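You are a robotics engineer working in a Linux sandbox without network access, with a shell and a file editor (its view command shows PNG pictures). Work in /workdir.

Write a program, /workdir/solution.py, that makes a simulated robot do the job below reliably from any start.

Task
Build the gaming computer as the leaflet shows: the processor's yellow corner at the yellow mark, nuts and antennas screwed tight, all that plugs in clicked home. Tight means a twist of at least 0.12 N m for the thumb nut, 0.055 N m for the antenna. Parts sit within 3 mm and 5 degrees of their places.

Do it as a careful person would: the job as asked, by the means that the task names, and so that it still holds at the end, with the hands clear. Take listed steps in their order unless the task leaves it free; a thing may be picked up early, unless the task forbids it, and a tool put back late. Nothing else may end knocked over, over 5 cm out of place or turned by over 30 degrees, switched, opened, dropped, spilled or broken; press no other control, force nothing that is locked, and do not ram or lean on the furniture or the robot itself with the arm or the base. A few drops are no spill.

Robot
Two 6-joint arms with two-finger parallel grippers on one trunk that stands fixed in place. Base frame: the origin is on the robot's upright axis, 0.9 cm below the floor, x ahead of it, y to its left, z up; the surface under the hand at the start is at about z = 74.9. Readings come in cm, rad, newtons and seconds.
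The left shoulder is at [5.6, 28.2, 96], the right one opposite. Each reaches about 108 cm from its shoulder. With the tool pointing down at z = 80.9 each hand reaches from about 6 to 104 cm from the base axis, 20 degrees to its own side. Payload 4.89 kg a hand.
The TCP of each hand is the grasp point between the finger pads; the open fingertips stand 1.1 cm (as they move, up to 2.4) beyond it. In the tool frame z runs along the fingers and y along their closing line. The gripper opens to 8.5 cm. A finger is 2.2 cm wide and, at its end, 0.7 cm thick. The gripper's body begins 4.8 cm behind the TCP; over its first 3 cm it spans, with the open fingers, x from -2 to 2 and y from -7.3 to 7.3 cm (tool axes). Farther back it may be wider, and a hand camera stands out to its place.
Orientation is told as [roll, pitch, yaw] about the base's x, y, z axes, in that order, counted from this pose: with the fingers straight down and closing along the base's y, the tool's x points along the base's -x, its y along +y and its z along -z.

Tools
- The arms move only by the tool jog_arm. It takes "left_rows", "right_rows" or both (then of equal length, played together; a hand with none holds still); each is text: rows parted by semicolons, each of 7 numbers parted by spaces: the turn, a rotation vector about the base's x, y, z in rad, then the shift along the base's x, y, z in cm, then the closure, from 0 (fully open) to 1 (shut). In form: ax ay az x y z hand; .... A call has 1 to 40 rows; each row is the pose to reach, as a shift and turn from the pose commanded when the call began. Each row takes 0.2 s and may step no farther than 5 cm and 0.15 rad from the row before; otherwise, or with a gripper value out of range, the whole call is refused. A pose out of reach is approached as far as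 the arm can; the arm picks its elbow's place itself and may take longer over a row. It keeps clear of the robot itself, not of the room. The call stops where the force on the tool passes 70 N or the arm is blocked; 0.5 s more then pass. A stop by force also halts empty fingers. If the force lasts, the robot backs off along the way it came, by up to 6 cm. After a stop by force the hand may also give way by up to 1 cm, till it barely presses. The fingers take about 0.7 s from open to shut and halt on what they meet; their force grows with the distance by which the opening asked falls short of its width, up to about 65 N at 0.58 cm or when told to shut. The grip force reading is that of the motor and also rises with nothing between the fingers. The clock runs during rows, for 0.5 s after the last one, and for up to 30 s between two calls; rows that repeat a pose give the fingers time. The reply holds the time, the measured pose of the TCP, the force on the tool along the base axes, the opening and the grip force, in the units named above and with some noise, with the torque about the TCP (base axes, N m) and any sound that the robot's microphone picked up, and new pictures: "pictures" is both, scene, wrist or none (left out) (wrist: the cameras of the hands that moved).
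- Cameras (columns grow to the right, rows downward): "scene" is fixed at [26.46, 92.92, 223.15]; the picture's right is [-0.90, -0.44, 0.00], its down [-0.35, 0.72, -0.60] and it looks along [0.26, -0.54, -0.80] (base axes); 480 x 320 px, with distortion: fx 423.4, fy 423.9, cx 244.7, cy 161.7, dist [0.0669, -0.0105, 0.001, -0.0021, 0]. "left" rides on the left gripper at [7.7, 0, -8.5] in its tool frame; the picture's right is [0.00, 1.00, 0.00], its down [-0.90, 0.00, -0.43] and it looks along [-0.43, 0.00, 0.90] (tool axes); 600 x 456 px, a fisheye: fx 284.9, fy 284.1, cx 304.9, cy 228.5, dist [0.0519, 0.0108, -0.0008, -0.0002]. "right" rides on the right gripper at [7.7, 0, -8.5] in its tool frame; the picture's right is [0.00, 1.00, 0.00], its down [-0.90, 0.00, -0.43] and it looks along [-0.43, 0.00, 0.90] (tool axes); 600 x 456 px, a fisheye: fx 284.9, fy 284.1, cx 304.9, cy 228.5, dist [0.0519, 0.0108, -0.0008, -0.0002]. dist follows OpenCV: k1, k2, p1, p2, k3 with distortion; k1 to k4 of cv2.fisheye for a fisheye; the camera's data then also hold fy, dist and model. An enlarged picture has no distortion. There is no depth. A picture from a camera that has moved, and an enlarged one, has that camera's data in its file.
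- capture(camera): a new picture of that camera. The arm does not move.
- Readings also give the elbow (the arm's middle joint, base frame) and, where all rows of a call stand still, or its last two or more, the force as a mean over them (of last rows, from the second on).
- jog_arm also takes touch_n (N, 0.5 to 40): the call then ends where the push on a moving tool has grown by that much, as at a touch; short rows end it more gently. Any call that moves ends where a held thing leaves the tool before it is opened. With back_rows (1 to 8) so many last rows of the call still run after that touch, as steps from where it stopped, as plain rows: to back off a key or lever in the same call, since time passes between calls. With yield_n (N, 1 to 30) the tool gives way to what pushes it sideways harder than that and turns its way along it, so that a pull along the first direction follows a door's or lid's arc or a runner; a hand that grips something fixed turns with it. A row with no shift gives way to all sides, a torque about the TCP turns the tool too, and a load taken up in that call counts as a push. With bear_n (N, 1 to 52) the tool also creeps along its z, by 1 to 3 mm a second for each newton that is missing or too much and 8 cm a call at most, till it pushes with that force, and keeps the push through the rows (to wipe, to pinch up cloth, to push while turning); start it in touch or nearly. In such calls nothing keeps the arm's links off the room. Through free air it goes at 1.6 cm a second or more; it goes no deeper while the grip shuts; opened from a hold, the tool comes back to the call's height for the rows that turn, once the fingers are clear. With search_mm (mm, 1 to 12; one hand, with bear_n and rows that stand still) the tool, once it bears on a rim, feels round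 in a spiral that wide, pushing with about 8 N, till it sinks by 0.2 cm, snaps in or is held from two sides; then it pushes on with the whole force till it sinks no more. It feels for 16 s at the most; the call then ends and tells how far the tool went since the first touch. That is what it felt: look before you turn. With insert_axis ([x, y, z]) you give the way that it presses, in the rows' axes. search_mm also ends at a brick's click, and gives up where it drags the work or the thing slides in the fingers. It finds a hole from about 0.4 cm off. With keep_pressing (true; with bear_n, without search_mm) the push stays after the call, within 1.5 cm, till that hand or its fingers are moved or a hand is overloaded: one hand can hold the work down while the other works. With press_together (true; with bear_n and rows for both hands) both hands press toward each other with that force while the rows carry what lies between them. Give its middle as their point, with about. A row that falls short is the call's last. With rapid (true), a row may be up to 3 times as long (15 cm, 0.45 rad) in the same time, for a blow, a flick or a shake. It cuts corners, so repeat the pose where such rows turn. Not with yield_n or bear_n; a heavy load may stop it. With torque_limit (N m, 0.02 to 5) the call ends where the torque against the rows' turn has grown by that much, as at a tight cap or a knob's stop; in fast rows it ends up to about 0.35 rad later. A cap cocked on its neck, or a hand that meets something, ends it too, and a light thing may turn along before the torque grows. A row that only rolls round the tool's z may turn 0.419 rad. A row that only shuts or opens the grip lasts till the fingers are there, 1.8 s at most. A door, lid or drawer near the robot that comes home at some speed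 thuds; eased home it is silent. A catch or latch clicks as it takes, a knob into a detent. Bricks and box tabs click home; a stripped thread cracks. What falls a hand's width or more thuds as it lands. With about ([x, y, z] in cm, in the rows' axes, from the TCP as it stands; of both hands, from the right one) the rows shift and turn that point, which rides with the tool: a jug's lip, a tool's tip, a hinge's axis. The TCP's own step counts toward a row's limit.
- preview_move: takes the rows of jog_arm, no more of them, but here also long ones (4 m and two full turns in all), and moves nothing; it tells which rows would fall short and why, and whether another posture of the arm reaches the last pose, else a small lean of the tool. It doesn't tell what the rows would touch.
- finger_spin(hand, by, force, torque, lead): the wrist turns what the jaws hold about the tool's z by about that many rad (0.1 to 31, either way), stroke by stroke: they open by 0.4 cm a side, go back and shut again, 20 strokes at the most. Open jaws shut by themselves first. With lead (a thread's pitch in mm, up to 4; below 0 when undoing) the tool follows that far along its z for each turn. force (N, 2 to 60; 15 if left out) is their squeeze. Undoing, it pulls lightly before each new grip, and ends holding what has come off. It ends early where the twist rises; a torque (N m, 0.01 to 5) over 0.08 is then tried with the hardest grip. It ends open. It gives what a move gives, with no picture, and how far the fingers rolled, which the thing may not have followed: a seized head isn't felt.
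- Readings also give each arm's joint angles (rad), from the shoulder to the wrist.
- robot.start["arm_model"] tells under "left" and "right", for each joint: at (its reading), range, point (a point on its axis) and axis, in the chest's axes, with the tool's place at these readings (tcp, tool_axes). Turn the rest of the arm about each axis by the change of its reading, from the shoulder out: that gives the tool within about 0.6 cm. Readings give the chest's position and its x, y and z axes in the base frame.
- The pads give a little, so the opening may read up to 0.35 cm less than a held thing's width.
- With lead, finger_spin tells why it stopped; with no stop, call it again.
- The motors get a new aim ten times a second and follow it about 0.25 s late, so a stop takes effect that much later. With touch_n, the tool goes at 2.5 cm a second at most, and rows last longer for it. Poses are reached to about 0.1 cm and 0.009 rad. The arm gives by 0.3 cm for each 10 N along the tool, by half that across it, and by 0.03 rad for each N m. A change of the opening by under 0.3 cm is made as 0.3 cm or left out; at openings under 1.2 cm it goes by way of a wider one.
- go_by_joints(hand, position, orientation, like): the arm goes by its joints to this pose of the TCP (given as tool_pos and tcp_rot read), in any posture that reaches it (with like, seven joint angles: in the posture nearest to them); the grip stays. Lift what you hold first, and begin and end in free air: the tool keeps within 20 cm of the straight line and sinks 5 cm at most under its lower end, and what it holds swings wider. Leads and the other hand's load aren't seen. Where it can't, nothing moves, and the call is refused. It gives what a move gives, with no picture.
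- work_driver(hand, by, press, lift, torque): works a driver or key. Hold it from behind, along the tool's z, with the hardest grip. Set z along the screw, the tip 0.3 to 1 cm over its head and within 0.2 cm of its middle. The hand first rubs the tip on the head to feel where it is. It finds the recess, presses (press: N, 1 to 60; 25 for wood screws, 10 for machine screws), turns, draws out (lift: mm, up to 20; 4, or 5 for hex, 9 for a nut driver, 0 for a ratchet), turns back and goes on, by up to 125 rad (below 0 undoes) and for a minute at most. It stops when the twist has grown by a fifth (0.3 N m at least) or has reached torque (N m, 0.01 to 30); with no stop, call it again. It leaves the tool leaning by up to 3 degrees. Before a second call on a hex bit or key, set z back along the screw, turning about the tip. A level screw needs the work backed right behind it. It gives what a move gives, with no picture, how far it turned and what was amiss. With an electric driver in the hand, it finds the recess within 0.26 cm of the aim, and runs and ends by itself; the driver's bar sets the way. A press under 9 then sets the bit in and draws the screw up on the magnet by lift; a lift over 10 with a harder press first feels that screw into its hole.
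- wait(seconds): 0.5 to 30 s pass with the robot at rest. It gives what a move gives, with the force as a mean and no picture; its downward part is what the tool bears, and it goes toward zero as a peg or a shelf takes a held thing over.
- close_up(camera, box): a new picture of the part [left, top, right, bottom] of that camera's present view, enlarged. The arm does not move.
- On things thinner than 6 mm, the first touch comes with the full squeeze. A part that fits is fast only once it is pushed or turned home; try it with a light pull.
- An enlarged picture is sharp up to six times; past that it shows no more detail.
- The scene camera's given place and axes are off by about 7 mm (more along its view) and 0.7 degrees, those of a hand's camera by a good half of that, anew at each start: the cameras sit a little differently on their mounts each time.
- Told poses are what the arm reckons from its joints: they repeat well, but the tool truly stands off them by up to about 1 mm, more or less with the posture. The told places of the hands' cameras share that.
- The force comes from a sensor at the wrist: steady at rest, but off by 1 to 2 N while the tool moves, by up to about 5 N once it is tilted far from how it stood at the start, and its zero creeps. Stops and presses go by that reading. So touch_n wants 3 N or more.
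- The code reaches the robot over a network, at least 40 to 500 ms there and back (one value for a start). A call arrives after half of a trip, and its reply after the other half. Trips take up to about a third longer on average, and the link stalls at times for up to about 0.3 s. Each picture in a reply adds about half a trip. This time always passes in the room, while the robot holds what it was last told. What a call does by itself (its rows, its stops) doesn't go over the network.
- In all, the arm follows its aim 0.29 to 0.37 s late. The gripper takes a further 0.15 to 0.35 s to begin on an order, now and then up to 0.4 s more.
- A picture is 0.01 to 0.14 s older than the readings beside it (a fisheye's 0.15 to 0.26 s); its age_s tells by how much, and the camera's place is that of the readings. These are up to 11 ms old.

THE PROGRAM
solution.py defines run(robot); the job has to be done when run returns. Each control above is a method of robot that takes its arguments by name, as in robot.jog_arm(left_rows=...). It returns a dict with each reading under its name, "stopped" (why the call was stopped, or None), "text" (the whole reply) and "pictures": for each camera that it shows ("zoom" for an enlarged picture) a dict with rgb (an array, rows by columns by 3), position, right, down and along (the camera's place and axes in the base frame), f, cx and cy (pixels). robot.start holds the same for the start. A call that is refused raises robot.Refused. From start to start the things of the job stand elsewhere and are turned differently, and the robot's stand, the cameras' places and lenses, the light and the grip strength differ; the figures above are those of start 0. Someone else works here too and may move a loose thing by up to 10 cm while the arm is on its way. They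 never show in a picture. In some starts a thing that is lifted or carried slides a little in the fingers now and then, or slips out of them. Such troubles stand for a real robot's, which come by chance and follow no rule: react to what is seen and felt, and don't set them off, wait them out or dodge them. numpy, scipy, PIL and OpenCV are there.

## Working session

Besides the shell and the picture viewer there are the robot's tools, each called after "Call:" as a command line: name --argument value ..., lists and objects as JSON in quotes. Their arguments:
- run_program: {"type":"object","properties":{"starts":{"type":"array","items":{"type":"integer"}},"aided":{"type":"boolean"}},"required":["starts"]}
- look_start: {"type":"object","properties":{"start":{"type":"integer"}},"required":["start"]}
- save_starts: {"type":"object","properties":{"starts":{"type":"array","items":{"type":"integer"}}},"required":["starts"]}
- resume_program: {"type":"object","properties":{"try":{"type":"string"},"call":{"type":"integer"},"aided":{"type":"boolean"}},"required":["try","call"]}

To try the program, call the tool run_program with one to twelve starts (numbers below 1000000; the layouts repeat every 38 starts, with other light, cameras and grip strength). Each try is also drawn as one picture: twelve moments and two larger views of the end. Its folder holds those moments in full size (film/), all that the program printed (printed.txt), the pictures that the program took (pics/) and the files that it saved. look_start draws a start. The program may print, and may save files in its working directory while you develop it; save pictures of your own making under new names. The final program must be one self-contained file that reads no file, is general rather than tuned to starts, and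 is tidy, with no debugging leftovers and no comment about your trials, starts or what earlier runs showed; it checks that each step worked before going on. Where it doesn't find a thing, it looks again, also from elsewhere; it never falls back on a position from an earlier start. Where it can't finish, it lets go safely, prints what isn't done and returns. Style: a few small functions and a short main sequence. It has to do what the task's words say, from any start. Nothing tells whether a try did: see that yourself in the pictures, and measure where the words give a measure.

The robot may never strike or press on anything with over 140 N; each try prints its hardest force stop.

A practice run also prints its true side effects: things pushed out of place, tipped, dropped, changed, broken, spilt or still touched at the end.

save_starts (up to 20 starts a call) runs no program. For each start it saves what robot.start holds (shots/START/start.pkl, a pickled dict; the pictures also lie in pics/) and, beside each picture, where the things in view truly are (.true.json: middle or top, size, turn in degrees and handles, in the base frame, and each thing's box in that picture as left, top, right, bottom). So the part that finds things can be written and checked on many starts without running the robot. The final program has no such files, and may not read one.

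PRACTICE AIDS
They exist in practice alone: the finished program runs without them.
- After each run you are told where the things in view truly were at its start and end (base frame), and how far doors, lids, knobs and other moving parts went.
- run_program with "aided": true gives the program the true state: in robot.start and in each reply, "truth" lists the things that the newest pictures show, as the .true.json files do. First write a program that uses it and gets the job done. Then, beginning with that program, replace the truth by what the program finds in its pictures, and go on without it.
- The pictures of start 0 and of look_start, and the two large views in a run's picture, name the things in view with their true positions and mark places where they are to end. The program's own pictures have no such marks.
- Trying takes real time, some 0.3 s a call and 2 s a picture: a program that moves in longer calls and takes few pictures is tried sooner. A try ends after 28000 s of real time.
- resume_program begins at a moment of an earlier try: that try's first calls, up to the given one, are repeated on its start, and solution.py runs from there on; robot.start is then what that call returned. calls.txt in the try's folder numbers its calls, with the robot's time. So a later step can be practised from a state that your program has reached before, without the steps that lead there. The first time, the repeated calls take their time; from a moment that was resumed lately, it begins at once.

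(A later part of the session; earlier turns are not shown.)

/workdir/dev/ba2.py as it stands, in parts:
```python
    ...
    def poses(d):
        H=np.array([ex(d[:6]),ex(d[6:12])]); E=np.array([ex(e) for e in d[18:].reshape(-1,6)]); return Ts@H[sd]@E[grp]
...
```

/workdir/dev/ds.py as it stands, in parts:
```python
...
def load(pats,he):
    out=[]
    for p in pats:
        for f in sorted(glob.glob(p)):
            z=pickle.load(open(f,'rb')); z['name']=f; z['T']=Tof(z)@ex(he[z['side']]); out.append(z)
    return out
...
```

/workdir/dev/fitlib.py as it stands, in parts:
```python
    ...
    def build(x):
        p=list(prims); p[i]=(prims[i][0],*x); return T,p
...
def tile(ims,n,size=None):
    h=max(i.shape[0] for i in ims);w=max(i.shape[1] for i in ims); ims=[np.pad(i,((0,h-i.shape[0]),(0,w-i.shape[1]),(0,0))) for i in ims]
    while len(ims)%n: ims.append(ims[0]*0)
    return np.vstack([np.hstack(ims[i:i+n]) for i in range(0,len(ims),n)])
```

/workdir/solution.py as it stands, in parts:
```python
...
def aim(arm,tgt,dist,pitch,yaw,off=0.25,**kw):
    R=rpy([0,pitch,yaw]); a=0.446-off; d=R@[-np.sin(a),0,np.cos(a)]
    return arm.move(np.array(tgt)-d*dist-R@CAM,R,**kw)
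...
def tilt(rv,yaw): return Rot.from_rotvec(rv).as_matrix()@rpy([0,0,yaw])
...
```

View /workdir/dev/m.png

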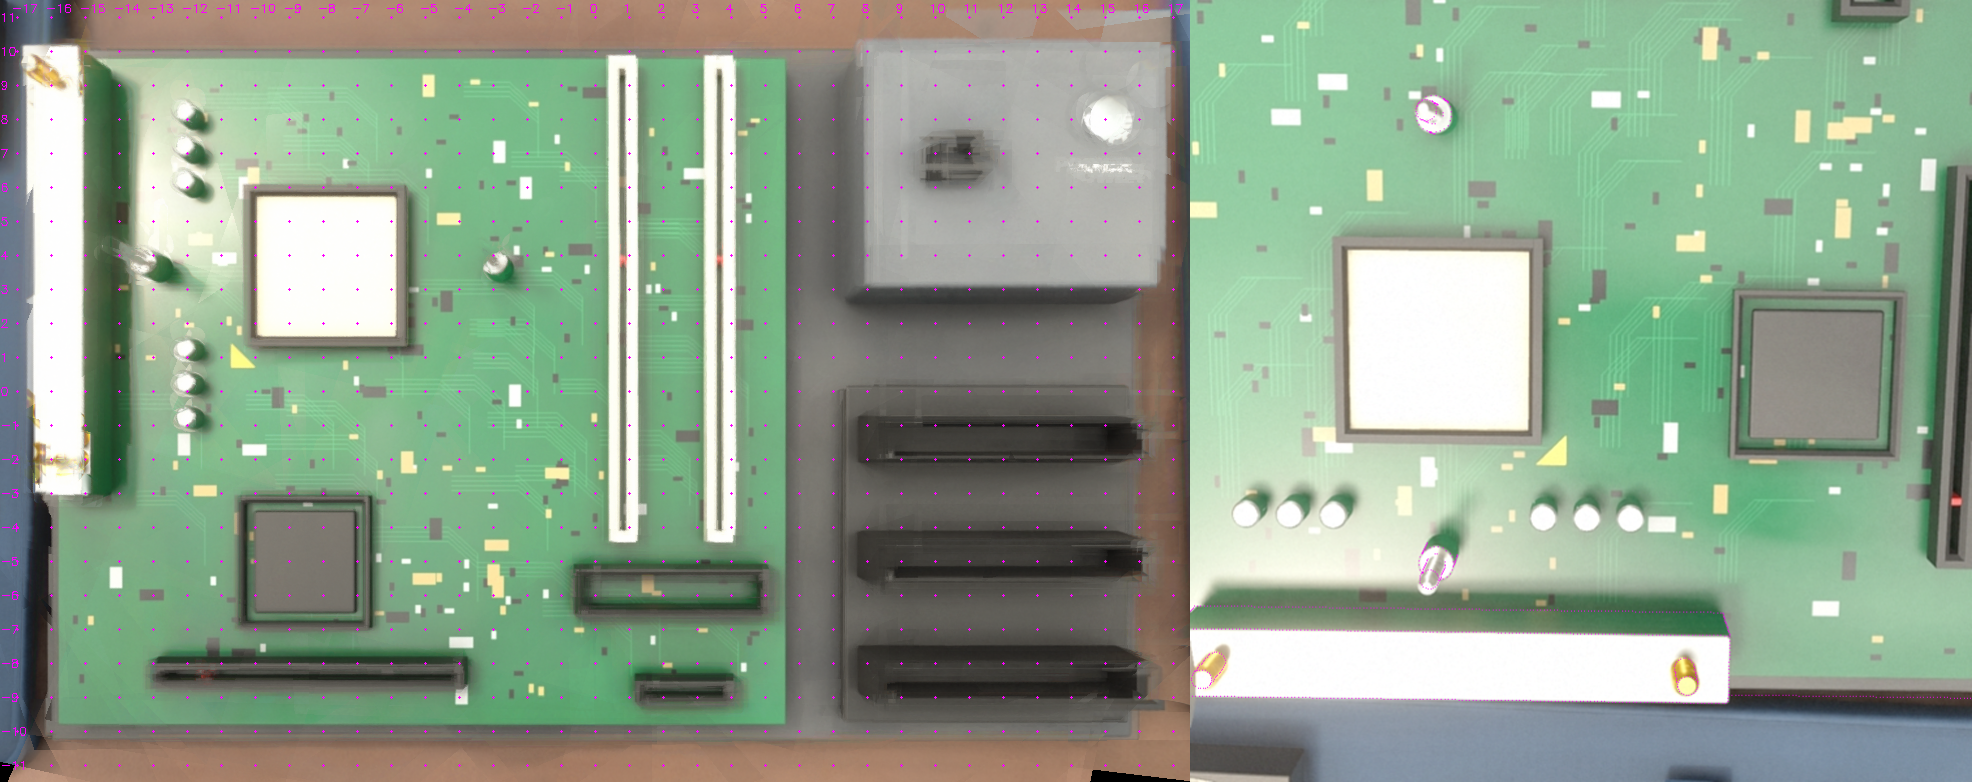

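```bash
cd /workdir
cat > src/a_geom.py <<'E'
"""Builds the gaming computer of the leaflet with two arms and their hand cameras.

Every thing is a model of boxes and rods. The hand cameras fit these models to their pictures, a planner picks
an arm and a grip that is free of collisions at both ends, and each part is checked once it is in its seat.
Lengths are in cm, angles in rad; poses are 4 x 4 matrices in the base frame.
"""
import functools
import itertools
from dataclasses import dataclass

import cv2
import numpy as np
from scipy.spatial.transform import Rotation

X, Y, Z = np.eye(3)
RANDOM = np.random.default_rng(0)


class Trouble(Exception):
    """A step did not work."""


# ---------------------------------------------------------------------------------------------------- geometry

def pose(shift=(0, 0, 0), turn=(0, 0, 0)):
    """Poses from shifts and rotation vectors."""
    shift, turn = np.broadcast_arrays(np.asarray(shift, float), np.asarray(turn, float))
    T = np.tile(np.eye(4), shift.shape[:-1] + (1, 1))
    T[..., :3, :3] = Rotation.from_rotvec(turn.reshape(-1, 3).copy()).as_matrix().reshape(shift.shape + (3,))
    T[..., :3, 3] = shift
    return T


def from_axes(x, y, z, origin=(0, 0, 0)):
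    u, _, v = np.linalg.svd(np.c_[x, y, z])
    T = np.eye(4)
    T[:3, :3], T[:3, 3] = u @ v, origin
    return T


def scaling(factor):
    return np.diag([factor, factor, factor, 1.0])


def inv(T):
    return np.linalg.inv(T)


def apply(T, points):
    return np.asarray(points, float) @ T[:3, :3].T + T[:3, 3]


def carry(T, rows):
    """Moves items that consist of a point followed by vectors, by one pose or by many."""
    moved = rows @ np.swapaxes(T[..., None, :3, :3], -1, -2)
    moved[..., 0, :] += T[..., None, :3, 3]
    return moved


def about(point, change):
    """The motion that shifts by change[:3] and turns by change[3:] about a point."""
    return pose(point + change[..., :3], change[..., 3:6]) @ pose(-point)


def rotvec(T):
    return Rotation.from_matrix(T[..., :3, :3]).as_rotvec()


def norm(v):
    return np.sqrt(dot(v, v))


def dot(a, b):
    return np.einsum("...i,...i", a, b)


def unit(v):
    return v / (norm(v)[..., None] + 1e-12)


def gap(A, B):
    """How far apart two poses are: the distance and the angle."""
    return norm(A[..., :3, 3] - B[..., :3, 3]), norm(rotvec(inv(A) @ B))


def corners(solids):
    signs = np.array([(1, *s) for s in itertools.product((-1, 1), repeat=3)])
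    return (signs @ solids).reshape(solids.shape[:-3] + (-1, 3))


def clearance(movers, obstacles, enough=1.5):
    """For each set of boxes in movers, its distance from the obstacle boxes (a box: its middle and half axes)."""
    result = np.full(len(movers), float(enough))
    axes, halves = unit(obstacles[:, 1:]), norm(obstacles[:, 1:])
    for first in range(0, len(movers), 200):
        chunk = movers[first:first + 200]
        local = np.tensordot(chunk[:, :, 0], axes, (2, 2)) - dot(obstacles[:, :1], axes)
        rough = norm(np.maximum(abs(local) - halves, 0)) - norm(norm(chunk[:, :, 1:]))[..., None]
        i, j, n = np.nonzero(rough < enough)
        spans, apart = np.concatenate([chunk[i, j, 1:], obstacles[n, 1:]], 1), chunk[i, j, :1] - obstacles[n, :1]
        near = separation(unit(spans), spans, apart) < enough
        i, spans, apart = i[near], spans[near], apart[near]
        crossed = np.cross(spans[:, :3, None], spans[:, None, 3:]).reshape(-1, 9, 3) + 1e-6 * X
        np.minimum.at(result, first + i, separation(unit(np.concatenate([spans, crossed], 1)), spans, apart))
    return result


def separation(directions, spans, apart):
    return (abs(dot(directions, apart)) - abs(directions @ np.swapaxes(spans, 1, 2)).sum(2)).max(1)


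def hidden(points, eye, solids):
    """Which points lie behind one of the boxes, seen from the eye."""
    if not len(points):
        return np.zeros(0, bool)
    sight, offset = unit(points.mean(0) - eye), solids[:, 0] - eye
    solids = solids[norm(np.cross(offset, sight)) < norm(norm(solids[:, 1:])) + norm(np.ptp(points, axis=0))]
    halves = norm(solids[:, 1:])
    axes = unit(solids[:, 1:]) / np.maximum(halves - 0.02, 0.01)[..., None]
    start = np.tensordot(points, axes, (1, 2)) - dot(solids[:, :1], axes)
    way = dot(eye - solids[:, :1], axes) - start + 1e-9
    enter, leave = ((-np.sign(way) - start) / way).max(2), ((np.sign(way) - start) / way).min(2)
    return ((enter < leave) & (leave > 0) & (enter < 0.9)).any(1)


E
cat > src/b_shapes.py <<'E'
# ------------------------------------------------------------------------------------------------------ shapes

COLOURS = {"black": (52, 51, 50), "grey": (115, 114, 114), "white": (222, 222, 220), "board": (80, 160, 110),
           "green": (55, 195, 95), "teal": (15, 115, 90), "tray": (90, 120, 165), "blue": (25, 60, 155),
           "purple": (85, 35, 135), "red": (165, 45, 35), "orange": (205, 105, 35), "yellow": (215, 190, 55),
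           "gold": (165, 135, 35)}


@dataclass
class Shape:
    """Edge samples (point, direction, two face normals), skin samples (point, normal times area) with their
    colours, boxes that hold the thing and boxes that lie within it."""
    edges: np.ndarray
    skin: np.ndarray
    colours: np.ndarray
    solids: np.ndarray
    cores: np.ndarray

    def moved(self, T):
        return Shape(carry(T, self.edges), carry(T, self.skin), self.colours, carry(T, self.solids),
                     carry(T, self.cores))


def joined(*shapes):
    return Shape(*(np.concatenate(arrays) for arrays in zip(*(vars(shape).values() for shape in shapes))))


def box(x0, x1, y0, y1, z0, z1):
    low, high = np.array([x0, y0, z0]), np.array([x1, y1, z1])
    return np.vstack([(low + high) / 2, np.diag(abs(high - low) / 2)])


def spread(start, end, step):
    count = max(1, int(norm(end - start) / step))
    return start + np.outer((np.arange(count) + 0.5) / count, end - start)


def prism(outline, z0, z1, colour, core=1.0):
    """An upright convex prism; with no height, a mark that is printed on a face."""
    low = np.c_[outline, np.full(len(outline), z0)]
    rise, middle, size = (z1 - z0) * Z, low.mean(0), np.ptp(low, axis=0)
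    normals = unit(np.cross(np.roll(low, -1, 0) - low, Z))
    step = np.clip(size[:2].min() / 8, 0.6, 1.5)
    edges, skin = [], []
    for p, q, normal, before in zip(low, np.roll(low, -1, 0), normals, np.roll(normals, 1, 0)):
        lines = [(p + rise, q + rise, Z, normal), (p, q, -Z, normal), (p, p + rise, normal, before)]
        for start, end, a, b in lines if z1 > z0 else [(p, q, Z, Z)]:
            edges += [(point, unit(end - start), a, b) for point in spread(start, end, 0.3)]
        wall = [point for foot in spread(p, q, step) for point in spread(foot, foot + rise, step)]
        skin += [(point, normal * norm(q - p) * (z1 - z0) / len(wall)) for point in wall if z1 > z0]
    half = size * core / 2
    lid = [point for row in spread(middle - half * X, middle + half * X, step)
           for point in spread(row - half * Y, row + half * Y, step)]
    area = size[0] * size[1] * core / len(lid)
    skin += [(point + rise, Z * area) for point in lid] + [(point, -Z * area) for point in lid if z1 > z0]
    solids, cores = (np.array([np.vstack([middle + rise / 2, np.diag(size * share + rise) / 2])])[:int(z1 > z0)]
                     for share in (1, core))
    skin = np.array(skin)[:len(skin) if colour else 0]
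    return Shape(np.array(edges), skin, np.full(len(skin), colour, "U8"), solids, cores)


def block(x, y, width, depth, z0, z1, colour=None):
    return prism([x, y] + np.array([(-1, -1), (1, -1), (1, 1), (-1, 1)]) * [width / 2, depth / 2], z0, z1, colour)


def rod(x, y, diameter, z0, z1, colour=None):
    angles = np.linspace(0, 2 * np.pi, 12 if diameter < 1 else 24, endpoint=False)
    return prism([x, y] + diameter / 2 * np.c_[np.cos(angles), np.sin(angles)], z0, z1, colour, core=0.7)


def socket(x, y, width, depth, z0, z1, colour, wall=0.34):
    """A rim with a chamfered mouth, for a plug of the given width and depth."""
    return joined(block(x, y, width + 2 * wall, depth + 2 * wall, z0, z1, colour),
                  block(x, y, width + 0.3, depth + 0.3, z1, z1))


def corner_mark(x, y, z):
    return prism(np.array([(x, y), (x + 0.7, y), (x, y + 0.7)]), z, z, "yellow", core=0.4)


def tray(*fittings):
    rims = [block(x, y, w, d, 0, 1.0) for s in (-1, 1) for x, y, w, d in ((12.35 * s, 0, 0.5, 25), (0, 13.35 * s, 23, 0.5))]
    return joined(block(0, 0, 24.4, 26.4, 0, 0.4, "tray"), *rims, *fittings)


FRAME = joined(
    block(0, 0, 32.9, 20.9, 0, 1.28, "grey"), block(-5.32, 0, 21.85, 19.6, 1.92, 2.09, "board"),
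    block(-15, 3.2, 1.59, 12.46, 2.09, 3.68, "white"), block(11.6, 6.2, 8.36, 6.95, 1.3, 3.65, "grey"),
    block(11.6, -4.8, 8.39, 10, 1.3, 1.88, "grey"), socket(9.8, 6.2, 1.2, 0.45, 3.65, 4.52, "black"),
    socket(-7.8, 3.6, 4, 4, 2.09, 2.62, "white"), socket(-8.5, -5, 3.4, 3.4, 2.09, 2.35, "grey", 0.21),
    socket(2.2, -5.8, 5, 0.8, 2.09, 3.08, "black"), socket(2.6, -8.7, 2.2, 0.16, 2.09, 2.88, "black"),
    socket(-8.3, -8.2, 8.4, 0.16, 2.09, 2.88, "black"), corner_mark(-10.7, 0.7, 2.1),
    *(socket(11.6, y, 7, 0.7, 1.88, 3.7, "black") for y in (-8.2, -4.8, -1.4)),
    *(block(x, 2.6, 0.84, 14.01, 2.09, 2.63, "white") for x in (0.8, 3.6)),
    *(rod(x, 3.6, *size, "white") for x in (-12.8, -2.8) for size in ((0.79, 2.09, 3.11), (0.42, 3.11, 4.6))),
    *(rod(-15, y, 0.43, 3.68, 4.69, "gold") for y in (-2, 8.5)))
LEFT_TRAY = tray(block(-7, -8.8, 2.4, 2.4, 0.4, 1.2, "grey"))
RIGHT_TRAY = tray(
    block(6.5, -10, 6.36, 2.11, 0.4, 1.51, "grey"), block(6.5, -6.2, 3.55, 1.49, 0.4, 1.32, "grey"),
    block(-0.5, -9.5, 2.54, 1.8, 0.4, 1.35, "grey"), block(-2, 10.4, 12.6, 4.3, 0.4, 1.33, "grey"),
    *(block(x, -4, 1.49, 14.6, 0.4, 1.1, "grey") for x in (-9.2, -5.2)),
    *(block(6, y, 8.35, 2.04, 0.4, 2.33, "grey") for y in (-2.2, 1.4, 5)))
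STANDING = from_axes(X, Z, -Y)


@dataclass
class Kind:
    """A sort of part, upright with the origin under its middle.

    grips: which of its boxes the jaws take, along which axis, how deep from its top, and at what cost.
    sinks: how far it goes from the mouth of its seat to home. turns: in how many ways it looks the same."""
    shape: Shape
    grips: tuple
    sinks: float
    turns: int = 1
    clicks: bool = False
    torque: float = 0


PROCESSOR = Kind(
    joined(block(0, 0, 3.52, 2.92, 0.17, 0.5, "white"), block(0, 0, 4, 4, 0, 0.17, "board"),
           corner_mark(-1.95, -1.95, 0.18)),
    ((0, 1, 0.27, 0),), 0.3)
COOLER = Kind(
    joined(block(0, 0, 5.5, 11, 0.6, 3.1, "grey"), block(0, 0, 4, 4, 0, 0.6, "orange"),
           block(0, 0, 11.57, 1.55, 0.32, 0.62, "white"), *(rod(x, 0, 0.6, 0.62, 0.62) for x in (-5, 5)),
           *(block(0, y, 4, 0.12, 3.1, 3.1) for y in 0.33 * (np.arange(1, 33) - 16.5)),
           *(block(x, 0, 0.2, 11, 3.1, 3.49, "black") for x in (-2.65, 2.65)),
           *(block(0, y, 5.5, d, 3.1, 3.49, "black") for y, d in ((-5.4, 0.2), (0, 0.4), (5.4, 0.2)))),
    ((0, 0, 1.5, 0),), 1.5, turns=2)
NUT = Kind(
    joined(rod(0, 0, 1.87, 3.03, 4.44, "gold"), rod(0, 0, 1.1, 0, 3.03, "gold"), rod(0, 0, 0.46, 4.44, 4.44)),
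    ((0, 0, 1.3, 0),), 1.2, turns=24, torque=0.12)
FAN = Kind(
    joined(block(0, 0, 5, 5, 0, 1.5, "black"), rod(0, 0, 4.74, 1.5, 1.5, "white")),
    ((0, 0, 0.9, 0),), 0.4, turns=4)
HEAT_SINK = Kind(
    joined(Shape(*(a[:0] for a in (FRAME.edges, FRAME.skin, FRAME.colours)), box(-1.7, 1.7, -1.7, 1.7, 0, 1.5)[None],
                 FRAME.cores[:0]),
           block(0, 0, 3.4, 3.4, 0, 0.3, "blue"), *(block(0, 0.4 * n, 3.37, 0.11, 0.3, 1.5, "blue") for n in range(-4, 5))),
    ((0, 0, 1.0, 0), (0, 1, 1.0, 1)), 0.2, turns=2)
MEMORY = Kind(
    joined(block(0, 0, 0.62, 13.25, 0.66, 3.68, "red"), block(0, 0, 0.73, 10, 3.12, 3.9, "white"),
           block(0, -2.81, 0.13, 7.71, 0, 0.66, "yellow"), block(0, 4.01, 0.13, 5.31, 0, 0.66, "yellow")),
    ((0, 0, 1.3, 0),), 0.54, clicks=True)
SOUND_CARD = Kind(
    joined(block(0, 0, 5.4, 0.15, 0.83, 5, "blue"), block(0, 0, 4.6, 1.04, 0.83, 4.59, "white"),
           block(0, 0, 2.2, 0.16, 0, 0.83, "yellow")),
    ((1, 1, 1.6, 0), (0, 0, 2.2, 0.5)), 0.79, turns=2, clicks=True)
POWER_MODULE = Kind(
    joined(block(0, 0, 5.28, 1.38, 1.08, 3.4, "yellow"), block(0, 0, 5, 0.8, 0, 1.08, "yellow")),
    ((0, 0, 1.9, 0), (0, 1, 1.9, 0.3)), 0.99, turns=2, clicks=True)
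GRAPHICS_CARD = Kind(
    joined(Shape(*(a[:0] for a in (FRAME.edges, FRAME.skin, FRAME.colours)), box(-7.2, 7.2, -1.9, 0.39, 0.83, 6.8)[None],
                 FRAME.cores[:0]),
           block(0, 0, 15, 0.16, 0.85, 6.8, "board"), block(0, -0.99, 14.45, 1.82, 1, 6.55, "black"),
           block(0, 0.235, 14.4, 0.31, 0.85, 6.6, "white"), block(0, -1, 10, 1.2, 6.55, 6.68, "orange"),
           block(-3.69, 0, 1.02, 0.16, 0, 0.85, "yellow"), block(0.66, 0, 7.08, 0.16, 0, 0.85, "yellow"),
           *(rod(x, 3.78, size, 1.9, 1.9, colour).moved(STANDING)
             for x in (-3.6, 3.6) for size, colour in ((5.04, "grey"), (1.63, "orange")))),
    ((0, 1, 2.4, 0), (0, 2, 0, 0)), 0.79, clicks=True)
PLUG = Kind(
    joined(block(0, 0, 1.74, 0.8, 1.12, 4.88, "green"), block(0, 0, 1.2, 0.45, 0, 1.12, "yellow")),
    ((0, 0, 2.2, 0), (0, 1, 2.2, 0.3)), 0.87, turns=2, clicks=True)
ANTENNA = Kind(
    joined(rod(0, 0, 1.26, 1.13, 8.3, "black"), rod(0, 0, 1.27, 0, 1.13, "gold")),
    ((0, 0, 2.2, 0),), 1.0, turns=24, torque=0.055)


def drive(colour):
    return Kind(block(0, 0, 7, 0.7, 0, 10, colour), ((0, 0, 2.6, 0), (0, 1, 2.6, 0.5)), 1.82, turns=2, clicks=True)


# The leaflet's steps in order: name, kind, tray, place in that tray, seat in the frame.
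STEPS = (
    ("processor", PROCESSOR, "left", (-7, -8.8, 1.2), (-7.8, 3.6, 2.3)),
    ("cooler", COOLER, "left", (4.5, -4.5, 0.4), (-7.8, 3.6, 2.8)),
    ("first thumb nut", NUT, "left", (-4.5, -3, 0.4), (-12.8, 3.6, 3.42)),
    ("second thumb nut", NUT, "left", (-9, -3, 0.4), (-2.8, 3.6, 3.42)),
    ("first fan", FAN, "left", (8, 8, 0.4), (-7.8, 6.35, 5.9)),
    ("second fan", FAN, "left", (1.2, 8, 0.4), (-7.8, 0.85, 5.9)),
    ("heat sink", HEAT_SINK, "left", (-6.8, 3.5, 0.4), (-8.5, -5, 2.15)),
    ("first memory stick", MEMORY, "right", (-9.2, -4, 0.48), (0.8, 2.6, 2.09)),
    ("second memory stick", MEMORY, "right", (-5.2, -4, 0.48), (3.6, 2.6, 2.09)),
    ("power module", POWER_MODULE, "right", (6.5, -10, 0.48), (2.2, -5.8, 2.09)),
    ("sound card", SOUND_CARD, "right", (6.5, -6.2, 0.48), (2.6, -8.7, 2.09)),
    ("graphics card", GRAPHICS_CARD, "right", (-2, 10.4, 0.48), (-8.3, -8.2, 2.09)),
    ("purple drive", drive("purple"), "right", (6, -2.2, 0.48), (11.6, -1.4, 1.88)),
    ("orange drive", drive("orange"), "right", (6, 1.4, 0.48), (11.6, -8.2, 1.88)),
    ("teal drive", drive("teal"), "right", (6, 5, 0.48), (11.6, -4.8, 1.88)),
    ("plug", PLUG, "right", (-0.5, -9.5, 0.48), (9.8, 6.2, 3.65)),
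    ("first antenna", ANTENNA, "left", (-4.5, 10, 0.4), (-15, 8.5, 3.68)),
    ("second antenna", ANTENNA, "left", (-9, 10, 0.4), (-15, -2, 3.68)))


def fingertip(opening):
    """How far the fingertips stand beyond the TCP."""
    return np.sqrt(5.7 ** 2 - (opening / 2 - 0.6) ** 2) - 3.27


def gripper(opening):
    """The boxes of a hand in its tool axes, the two pads first."""
    y, tip = opening / 2, fingertip(opening)
    finger = [(1.1, y, y + 0.75, tip - 3.8, tip), (0.75, y + 0.7, y + 1.35, tip - 3.9, tip - 0.65),
              (1.45, y + 0.3, 0.85 * y + 3.8, tip - 5.6, tip - 3.8), (2, y + 0.3, 0.5 * y + 5.3, tip - 7.5, tip - 5.6)]
    body = [(-2, 2, -3.8, 3.8, -8, -4.9), (-2, 2, -7.3, 7.3, -10.8, tip - 7.5), (-5.5, 3.3, -3.8, 3.8, -11.6, -7.9),
            (6.2, 9.8, -1.6, 1.6, -12, -8.1), (3, 7, -1.6, 1.6, -13.5, -10), (-3.9, 3.9, -3.9, 3.9, -30, -10.3)]
    return np.array([box(-x, x, side * y0, side * y1, z0, z1) for x, y0, y1, z0, z1 in finger for side in (-1, 1)]
                    + [box(*sides) for sides in body])


E
python - <<'E'
import pickle,numpy as np
for s in (0,1,2,7,12,21,38):
    st=pickle.load(open(f'/workdir/shots/{s}/start.pkl','rb')); m=st['arm_model']['left']; P=np.array(m['point']); ax=np.array(m['axis'][1])
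    pl=lambda v:np.linalg.norm(v-ax*(v@ax))
    print(s,st['chest position'],st['left_tool_pos'],st['left_tcp_rot'],st['right_tool_pos'],P[0],round(pl(P[3]-P[1]),2),round(pl(P[4]-P[3]),2),round((P[6]-P[0])@ax,2),round(np.linalg.norm(P[6]-P[5]),2),round(np.linalg.norm(P[6]-m['tcp']),2),[round(st['pictures']['left'][k],1) for k in('f','cx','cy')])
E
head -c 1500 runs/009_start0/calls.txt
```

```text
0 [-0.01, -0.01, 95.99] [69.84, 26.99, 102.12] [0.0, -0.002, 0.002] [62.72, -25.86, 108.61] [ 6. 42.  0.] 42.49 39.2 -13.4 14.14 14.21 [284.9, 304.9, 228.5]
1 [0.01, -0.0, 96.02] [53.1, 18.08, 102.61] [0.0, 0.0, 0.0] [57.16, -21.34, 106.26] [ 6. 42.  0.] 42.5 39.2 -13.4 14.15 14.21 [284.9, 304.9, 228.5]
2 [0.03, -0.0, 96.0] [54.89, 11.38, 104.17] [-0.002, 0.002, 0.0] [66.48, -36.45, 102.16] [ 6. 42.  0.] 42.5 39.21 -13.42 14.14 14.2 [284.9, 304.9, 228.5]
7 [0.01, 0.01, 96.02] [59.46, 42.47, 107.96] [0.0, 0.0, 0.0] [55.89, -3.89, 99.97] [ 6. 42.  0.] 42.5 39.19 -13.41 14.14 14.2 [284.9, 304.9, 228.5]
12 [-0.0, 0.01, 95.98] [60.28, 32.38, 107.2] [0.0, 0.0, 0.0] [61.7, -23.6, 106.19] [ 6. 42.  0.] 42.5 39.2 -13.4 14.14 14.21 [284.9, 304.9, 228.5]
21 [-0.0, -0.0, 95.99] [51.76, 21.51, 109.95] [0.0, 0.0, 0.0] [68.03, -39.17, 104.12] [ 6. 42.  0.] 42.5 39.2 -13.41 14.14 14.21 [284.9, 304.9, 228.5]
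38 [-0.01, -0.0, 95.99] [59.78, 23.62, 101.82] [0.0, 0.0, 0.0] [66.79, -22.43, 101.1] [ 6. 42.  0.] 42.5 39.21 -13.4 14.14 14.21 [284.9, 304.9, 228.5]
1 1.6 s jog_arm
2 3.4 s jog_arm
3 5.2 s jog_arm
4 5.4 s close_up
5 7.8 s jog_arm
6 9.1 s wait
7 11.3 s jog_arm
8 12.5 s wait
9 14.9 s jog_arm
10 16.2 s wait
11 16.5 s close_up
12 18.8 s jog_arm
13 21.9 s jog_arm
14 24.5 s jog_arm
15 24.7 s close_up
16 28.6 s jog_arm
17 29.9 s jog_arm
18 30.2 s close_up
19 35.3 s jog_arm
20 37.1 s jog_arm
21 37.4 s close_up
22 40.5 s jog_arm
23 43.8 s jog_arm
24 46.0 s jog_arm
25 49.1 s jog_arm
26 51.1 s jog_arm
27 52.6 s jog_arm
28 54.4 s jog_arm
29 55.8 s jog_arm
30 57.6 s jog_arm
31 59.4 s jog_arm
32 59.6 s close_up
33 62.0 s jog_arm
34 63.3 s wait
35 65.4 s jog_arm
36 66.7 s wait
37 69.0 s jog_arm
38 70.3 s wait
39 70.7 s close_up
40 72.8 s jog_arm
41 75.5 s jog_arm
42 78.2 s jog_arm
43 78.4 s close_up
44 82.3 s jog_arm
45 83.7 s jog_arm
46 84.0 s close_up
47 89.0 s jog_arm
48 90.8 s jog_arm
49 91.0 s close_up
50 94.2 s jog_arm
51 97.5 s jog_arm
52 99.5 s jog_arm
53 102.6 s jog_arm
54 104.6 s jog_arm
55 106.2 s jog_arm
56 108.0 s jog_arm
57 109.3 s jog_arm
58 113.1 s jog_arm
59 114.8 s jog_arm
60 115.1 s close_up
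61 117.4 s jog_arm
62 118.8 s wait
63 120.8 s jog_arm
64 122.0 s wait
65 124.4 s jog_arm
66 125.7 s wait
67 126.0 s close_up
68 128.2 s jog_arm
69 132.3 s jog_arm
70 134.8 s jog_arm
71 135.1 s close_up
72 139.1 s jog_arm
73 140.5 s jog_arm
74 141.0 s close_up
75 146.1 s jog_arm
76 147.8 s jog_arm
77 148.1 s close_up
78 151.2 s jog_arm
79 156.5 s jog_arm
80 158.7 s jog_arm
81 161.9 s jog_arm
82 163.8 s jog_arm
83 165.4 s jog_arm
84
```

```bash
cd /workdir; cat > src/c_arm.py <<'E'
# -------------------------------------------------------------------------------------------------------- arms

DOWN = np.diag([-1.0, 1, -1, 1])
UPPER_ARM, FOREARM, SIDE_STEP, WRIST, HAND = 42.5, 39.2, 13.4, 10.0, 24.2
WIDEST = 8.5


def camera_pose(picture):
    return from_axes(picture["right"], picture["down"], picture["along"], picture["position"])


class Arm:
    """One arm. Its posture is told by six numbers: the azimuth of the arm's plane, the wrist's radius and height
    in that plane, and the wrist's pitch, swing and roll."""

    def __init__(self, robot, side):
        self.robot, self.side, self.sign = robot, side, 1 if side == "left" else -1
        self.base = np.array([6, 42 * self.sign, 96.0])
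        self.load = self.hold = None
        self.read(robot.start)
        self.aim, self.opening = self.tool, WIDEST
        self.mount, self.lens = inv(self.tool) @ camera_pose(robot.start["pictures"][side]), np.eye(4)

    def read(self, reply):
        turn = Rotation.from_euler("xyz", reply[self.side + "_tcp_rot"]).as_rotvec()
        self.tool = pose(reply[self.side + "_tool_pos"], turn) @ DOWN
        self.width = reply[self.side + "_gripper_width"]
        self.force = np.array(reply[self.side + "_force"])
        if self.load:
            self.load.pose = self.tool @ self.hold
        return reply

    def posture(self, tool):
        wrist = tool[..., :3, 3] - HAND * tool[..., :3, 2] - self.base
        radius = np.sqrt(np.maximum(dot(wrist[..., :2], wrist[..., :2]) - SIDE_STEP ** 2, 1))
        azimuth = np.arctan2(wrist[..., 1], wrist[..., 0]) + self.sign * np.arctan2(SIDE_STEP, radius)
        local = pose(turn=-azimuth[..., None] * Z) @ tool @ DOWN
        dip, swing, roll = Rotation.from_matrix(local[..., :3, :3]).as_euler("YXZ").T
        return np.stack([azimuth, radius - WRIST * np.cos(dip), wrist[..., 2] + WRIST * np.sin(dip), -dip, swing, roll], -1)

    def wrist_pose(self, posture, pitch):
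        azimuth, radius, height = posture.T[:3, ..., None]
        return pose(self.base, azimuth * Z) @ pose(radius * X + height * Z, -pitch[..., None] * Y)

    def tool_at(self, posture):
        swing, roll = posture.T[4:, ..., None]
        wrist = self.wrist_pose(posture, posture[..., 3])
        return wrist @ pose(WRIST * X, swing * X) @ pose(-HAND * Z, roll * Z) @ DOWN

    def spare(self, tool):
        """How much reach is left at these poses; below zero where a joint would be beyond its range."""
        _, radius, height, pitch, swing, roll = self.posture(tool).T
        allowed = (abs(roll) < 2.97) & (abs(swing) < 1.15) & (pitch > -1) & (pitch < 2) & (radius > 20)
        return np.where(allowed, UPPER_ARM + FOREARM - 0.8 - np.hypot(radius, height), -9)

    def solids(self, tools, hand=None):
        """The boxes of hand, wrist and forearm at each of these poses."""
        posture, s = self.posture(tools), self.sign
        span = np.minimum(norm(posture[:, 1:3]), UPPER_ARM + FOREARM)
        bend = np.arccos(np.clip((FOREARM ** 2 + span ** 2 - UPPER_ARM ** 2) / (2 * FOREARM * span), -1, 1))
        slope = np.arctan2(posture[:, 2], posture[:, 1]) - bend
        wrist = np.array([box(-5.8, 7, -4, 4, -4, 4), box(-4, 4, 4 * s, 18.5 * s, -4, 4)])
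        forearm = np.array([box(-FOREARM, 0, 8.5 * s, 17 * s, -4.2, 4.2)])
        return np.concatenate([carry(tools, gripper(self.width) if hand is None else hand),
                               carry(self.wrist_pose(posture, posture[:, 3]), wrist),
                               carry(self.wrist_pose(posture, slope), forearm)], 1)

    def jog(self, tools, **options):
        """Plays these poses as rows, in as many calls as it takes or until a call is stopped."""
        for first in range(0, len(tools), 40):
            chunk = np.array(tools[first:first + 40])
            rows = np.c_[rotvec(chunk @ inv(self.aim)), chunk[:, :3, 3] - self.aim[:3, 3],
                         np.full(len(chunk), 1 - self.opening / WIDEST)]
            text = ";".join(" ".join(f"{number:.5f}" for number in row) for row in rows)
            reply = self.read(self.robot.jog_arm(**{self.side + "_rows": text}, **options))
            distance, angle = gap(self.tool, chunk[-1])
            if reply["stopped"] or distance > 0.4 or angle > 0.03:
                self.aim = self.tool
                return dict(reply, stopped=reply["stopped"] or "fell short")
            self.aim = chunk[-1]
        return reply

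    def line(self, goal, step=2.0, rest=1, **options):
        """Moves the tool straight to a pose."""
        distance, angle = gap(self.aim, goal)
        count = int(max(distance / step, angle / 0.1)) + 1
        change = np.r_[goal[:3, 3] - self.aim[:3, 3], rotvec(goal @ inv(self.aim))]
        shares = np.minimum(np.arange(1, count + rest + 1) / count, 1)
        return self.jog(about(self.aim[:3, 3], np.outer(shares, change)) @ self.aim, **options)

    def shift(self, by, **options):
        return self.line(pose(by) @ self.aim, **options)

    def jaws(self, opening):
        self.opening = float(np.clip(opening, 0, WIDEST))
        return self.jog([self.aim] * 2)

    def path(self, postures):
        """The tool's poses along straight lines between postures, at most one row apart."""
        tools = []
        for start, end in zip(postures, postures[1:]):
            probe = self.tool_at(np.linspace(start, end, 13))
            distance, angle = gap(probe[:-1], probe[1:])
            count = int(12 * max(distance.max() / 4.4, angle.max() / 0.135)) + 1
            shares = np.r_[np.arange(count) + 0.5, count] / count
            tools += list(self.tool_at(start + np.outer(shares, end - start)))
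        return np.array(tools)


E
cat > dev/build.py <<'E'
import sys,glob
extra=sys.argv[1:]
src=''.join(open(f).read() for f in sorted(glob.glob('/workdir/src/*.py')))
open('/workdir/dev/lib.py','w').write(src)
open('/workdir/solution.py','w').write(src.rstrip()+'\n'+''.join('\n\n'+open(f).read() for f in extra))
E
cat > dev/x_survey.py <<'E'
import pickle
def run(robot):
    arms=[Arm(robot,s) for s in('left','right')]; out=[]
    for a in arms:
        a.jog(a.path([a.posture(a.aim),a.posture(pose([76,3+27*a.sign,121],-0.15*Y)@DOWN)]))
        r=a.jog([a.aim]); print(r['stopped'],a.tool[:3,3])
    for a in arms:
        z=robot.close_up(camera=a.side,box=[60,0,550,400])['pictures']['zoom']; out.append((z,a.tool))
    pickle.dump((dict(robot.start),out),open('survey.pkl','wb'))
    a=arms[1]
    for pitch in (0,.6):
      for sp in (0,-.4,-.7):
        q=np.array([0,80.9-sp,0,pitch,0,0]); T=a.tool_at(q)
        r=robot.preview_move(right_rows=' '.join('%.4f'%v for v in [*rotvec(T@inv(a.aim)),*(T-a.aim)[:3,3],0])); print(pitch,sp,r['text'][:200])
E
python dev/build.py dev/x_survey.py; cd dev; python - <<'E'
import time; t=time.time()
from lib import *
print(time.time()-t)
import pickle,types
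st=pickle.load(open('../shots/0/start.pkl','rb')); r=types.SimpleNamespace(start=st)
for s in('left','right'):
    a=Arm(r,s); q=a.posture(a.tool); print(q,st[s+'_joint angles'],abs(a.tool_at(q)-a.tool).max(),a.spare(a.tool)); S=a.solids(a.tool[None])[0]; print(S[-1,0]-S[-1,1],st[s+'_elbow'])
    T=pose(np.random.rand(5,3)*10+[60,0,90],np.random.randn(5,3)*.5)@DOWN; print(abs(a.tool_at(a.posture(T))-T).max())
print([(len(k.shape.edges),len(k.shape.skin),len(k.shape.solids)) for _,k,*_ in STEPS],len(FRAME.edges),len(FRAME.skin),len(FRAME.solids))
E
```

```text
0.5707485675811768
[-2.51680879e-02  5.41491529e+01  3.02999590e+01  1.99926194e-03
  5.43294556e-05  2.71680336e-02] [0.026, 0.387, 0.0, 1.417, 1.805, 1.571, 0.026] 13.395756225269917 18.849872891436462
[ 22.32824103  54.3430018  135.36815149] [22.0, 40.92, 135.39]
12.358916476192267
[ 0.04799818 47.42906929 36.81       -0.          0.         -0.04799818] [0.047, 0.202, 0.0, 1.492, 1.693, 1.571, 0.047] 13.384567332075548 20.862572389253252
[ 15.12916417 -54.3261809  137.63575538] [14.48, -40.91, 137.59]
13.134658328301258
[(199, 155, 2), (2000, 876, 8), (444, 178, 2), (444, 178, 2), (196, 217, 1), (196, 217, 1), (668, 376, 11), (564, 424, 4), (564, 424, 4), (196, 126, 2), (288, 262, 3), (1264, 1850, 7), (232, 406, 1), (232, 406, 1), (232, 406, 1), (108, 50, 2), (720, 292, 2), (720, 292, 2)] 4113 2657 22
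```

```bash
cd /workdir; python - <<'E'
s=open('src/c_arm.py').read()
s=s.replace("""        return pose(self.base, azimuth * Z) @ pose(radius * X + height * Z, -pitch[..., None] * Y)""","""        place = radius * X - self.sign * SIDE_STEP * Y + height * Z
        return pose(self.base, azimuth * Z) @ pose(place, -pitch[..., None] * Y)""")
open('src/c_arm.py','w').write(s)
E
python dev/build.py dev/x_survey.py; cd dev; python - <<'E'
from lib import *
import pickle,types
st=pickle.load(open('../shots/0/start.pkl','rb')); r=types.SimpleNamespace(start=st)
for s in('left','right'):
    a=Arm(r,s); q=a.posture(a.tool); print(abs(a.tool_at(q)-a.tool).max(),a.spare(a.tool)); S=a.solids(a.tool[None])[0]; print(S[-1,0]-S[-1,1],st[s+'_elbow'])
    T=pose(np.random.rand(5,3)*10+[60,0,90],np.random.randn(5,3)*.5)@DOWN; print(abs(a.tool_at(a.posture(T))-T).max())
    P=a.path([q,a.posture(T[0]),a.posture(T[1])]); print([g.max() for g in gap(P[1:],P[:-1])])
E
```

```text
1.4210854715202004e-14 18.849872891436462
[ 21.99102425  40.94724558 135.36815149] [22.0, 40.92, 135.39]
2.842170943040401e-14
[np.float64(3.725965629179822), np.float64(0.1246375348864626)]
1.1102230246251565e-16 20.862572389253252
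[ 14.48623546 -40.94161357 137.63575538] [14.48, -40.91, 137.59]
1.4210854715202004e-14
[np.float64(4.114683909634471), np.float64(0.13402732563933706)]
```

Call:
run_program --starts '[0]'

```text
start 0: the program ran to its end; ended at 9 s after 12 calls; force stops 0; side effects: none; picture: runs/010_start0/film.png
truly, at the start (base frame, cm): computer frame middle [77.7, 2.2, 77.2], turned -90.0 degrees; processor middle [71.6, 38.6, 76.4], turned -93.0 degrees; cooler middle [75.4, 27.0, 77.0], turned -92.0 degrees; thumb nut middle [77.4, 40.4, 77.5], turned -93.0 degrees; cooler fan middle [88.0, 29.7, 76.1], turned -92.0 degrees; antenna middle [90.3, 39.9, 79.6], turned -93.0 degrees; thumb nut middle [77.2, 35.9, 77.5], turned -93.0 degrees; cooler fan middle [87.7, 22.9, 76.1], turned -92.0 degrees; antenna middle [90.2, 35.4, 79.6], turned -93.0 degrees; small heat sink middle [83.8, 37.8, 76.1], turned -93.0 degrees; memory stick middle [76.6, -19.7, 77.3], turned -88.0 degrees; memory stick middle [76.7, -23.6, 77.3], turned -88.0 degrees; power module middle [71.0, -35.4, 77.0], turned -88.0 degrees; sound card middle [74.8, -35.3, 77.8], turned -88.0 degrees; graphics card middle [95.2, -20.1, 78.5], turned -104.0 degrees; purple drive middle [78.8, -34.7, 80.3], turned -88.0 degrees
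truly, at the end (base frame, cm): computer frame middle [77.7, 2.2, 77.2], turned -90.0 degrees; processor middle [71.6, 38.6, 76.4], turned -93.0 degrees; cooler middle [75.4, 27.0, 77.0], turned -92.0 degrees; thumb nut middle [77.4, 40.4, 77.5], turned -93.0 degrees; cooler fan middle [88.0, 29.7, 76.1], turned -92.0 degrees; antenna middle [90.3, 39.9, 79.6], turned -93.0 degrees; thumb nut middle [77.2, 35.9, 77.5], turned -93.0 degrees; cooler fan middle [87.7, 22.9, 76.1], turned -92.0 degrees; antenna middle [90.2, 35.4, 79.6], turned -93.0 degrees; small heat sink middle [83.8, 37.8, 76.1], turned -93.0 degrees; memory stick middle [76.6, -19.7, 77.3], turned -88.0 degrees; memory stick middle [76.7, -23.6, 77.3], turned -88.0 degrees; power module middle [71.0, -35.4, 77.0], turned -88.0 degrees; sound card middle [74.8, -35.3, 77.8], turned -88.0 degrees; graphics card middle [95.2, -20.1, 78.5], turned -104.0 degrees; purple drive middle [78.8, -34.7, 80.3], turned -88.0 degrees
None [ 75.99  29.96 120.98]
None [ 75.97 -24.03 120.97]
0 0 every row is in reach
0 -0.4 every row is in reach
0 -0.7 every row is in reach
0.6 0 every row is in reach
0.6 -0.4 every row is in reach
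0.6 -0.7 every row is in reach
```

```bash
cd /workdir; python - <<'E'
import pickle,cv2,numpy as np
st,out=pickle.load(open('runs/010_start0/survey.pkl','rb'))
cv2.imwrite('dev/m.png',cv2.resize(np.hstack([z['rgb'] for z,_ in out]),None,fx=1.5,fy=1.5,interpolation=2)[...,::-1]); print([{k:z[k] for k in('f','cx','cy')} for z,_ in out],out[0][0]['rgb'].shape)
E
```

```text
[{'f': 212.0, 'cx': 299.6, 'cy': 347.2}, {'f': 212.0, 'cx': 299.6, 'cy': 347.2}] (600, 600, 3)
```

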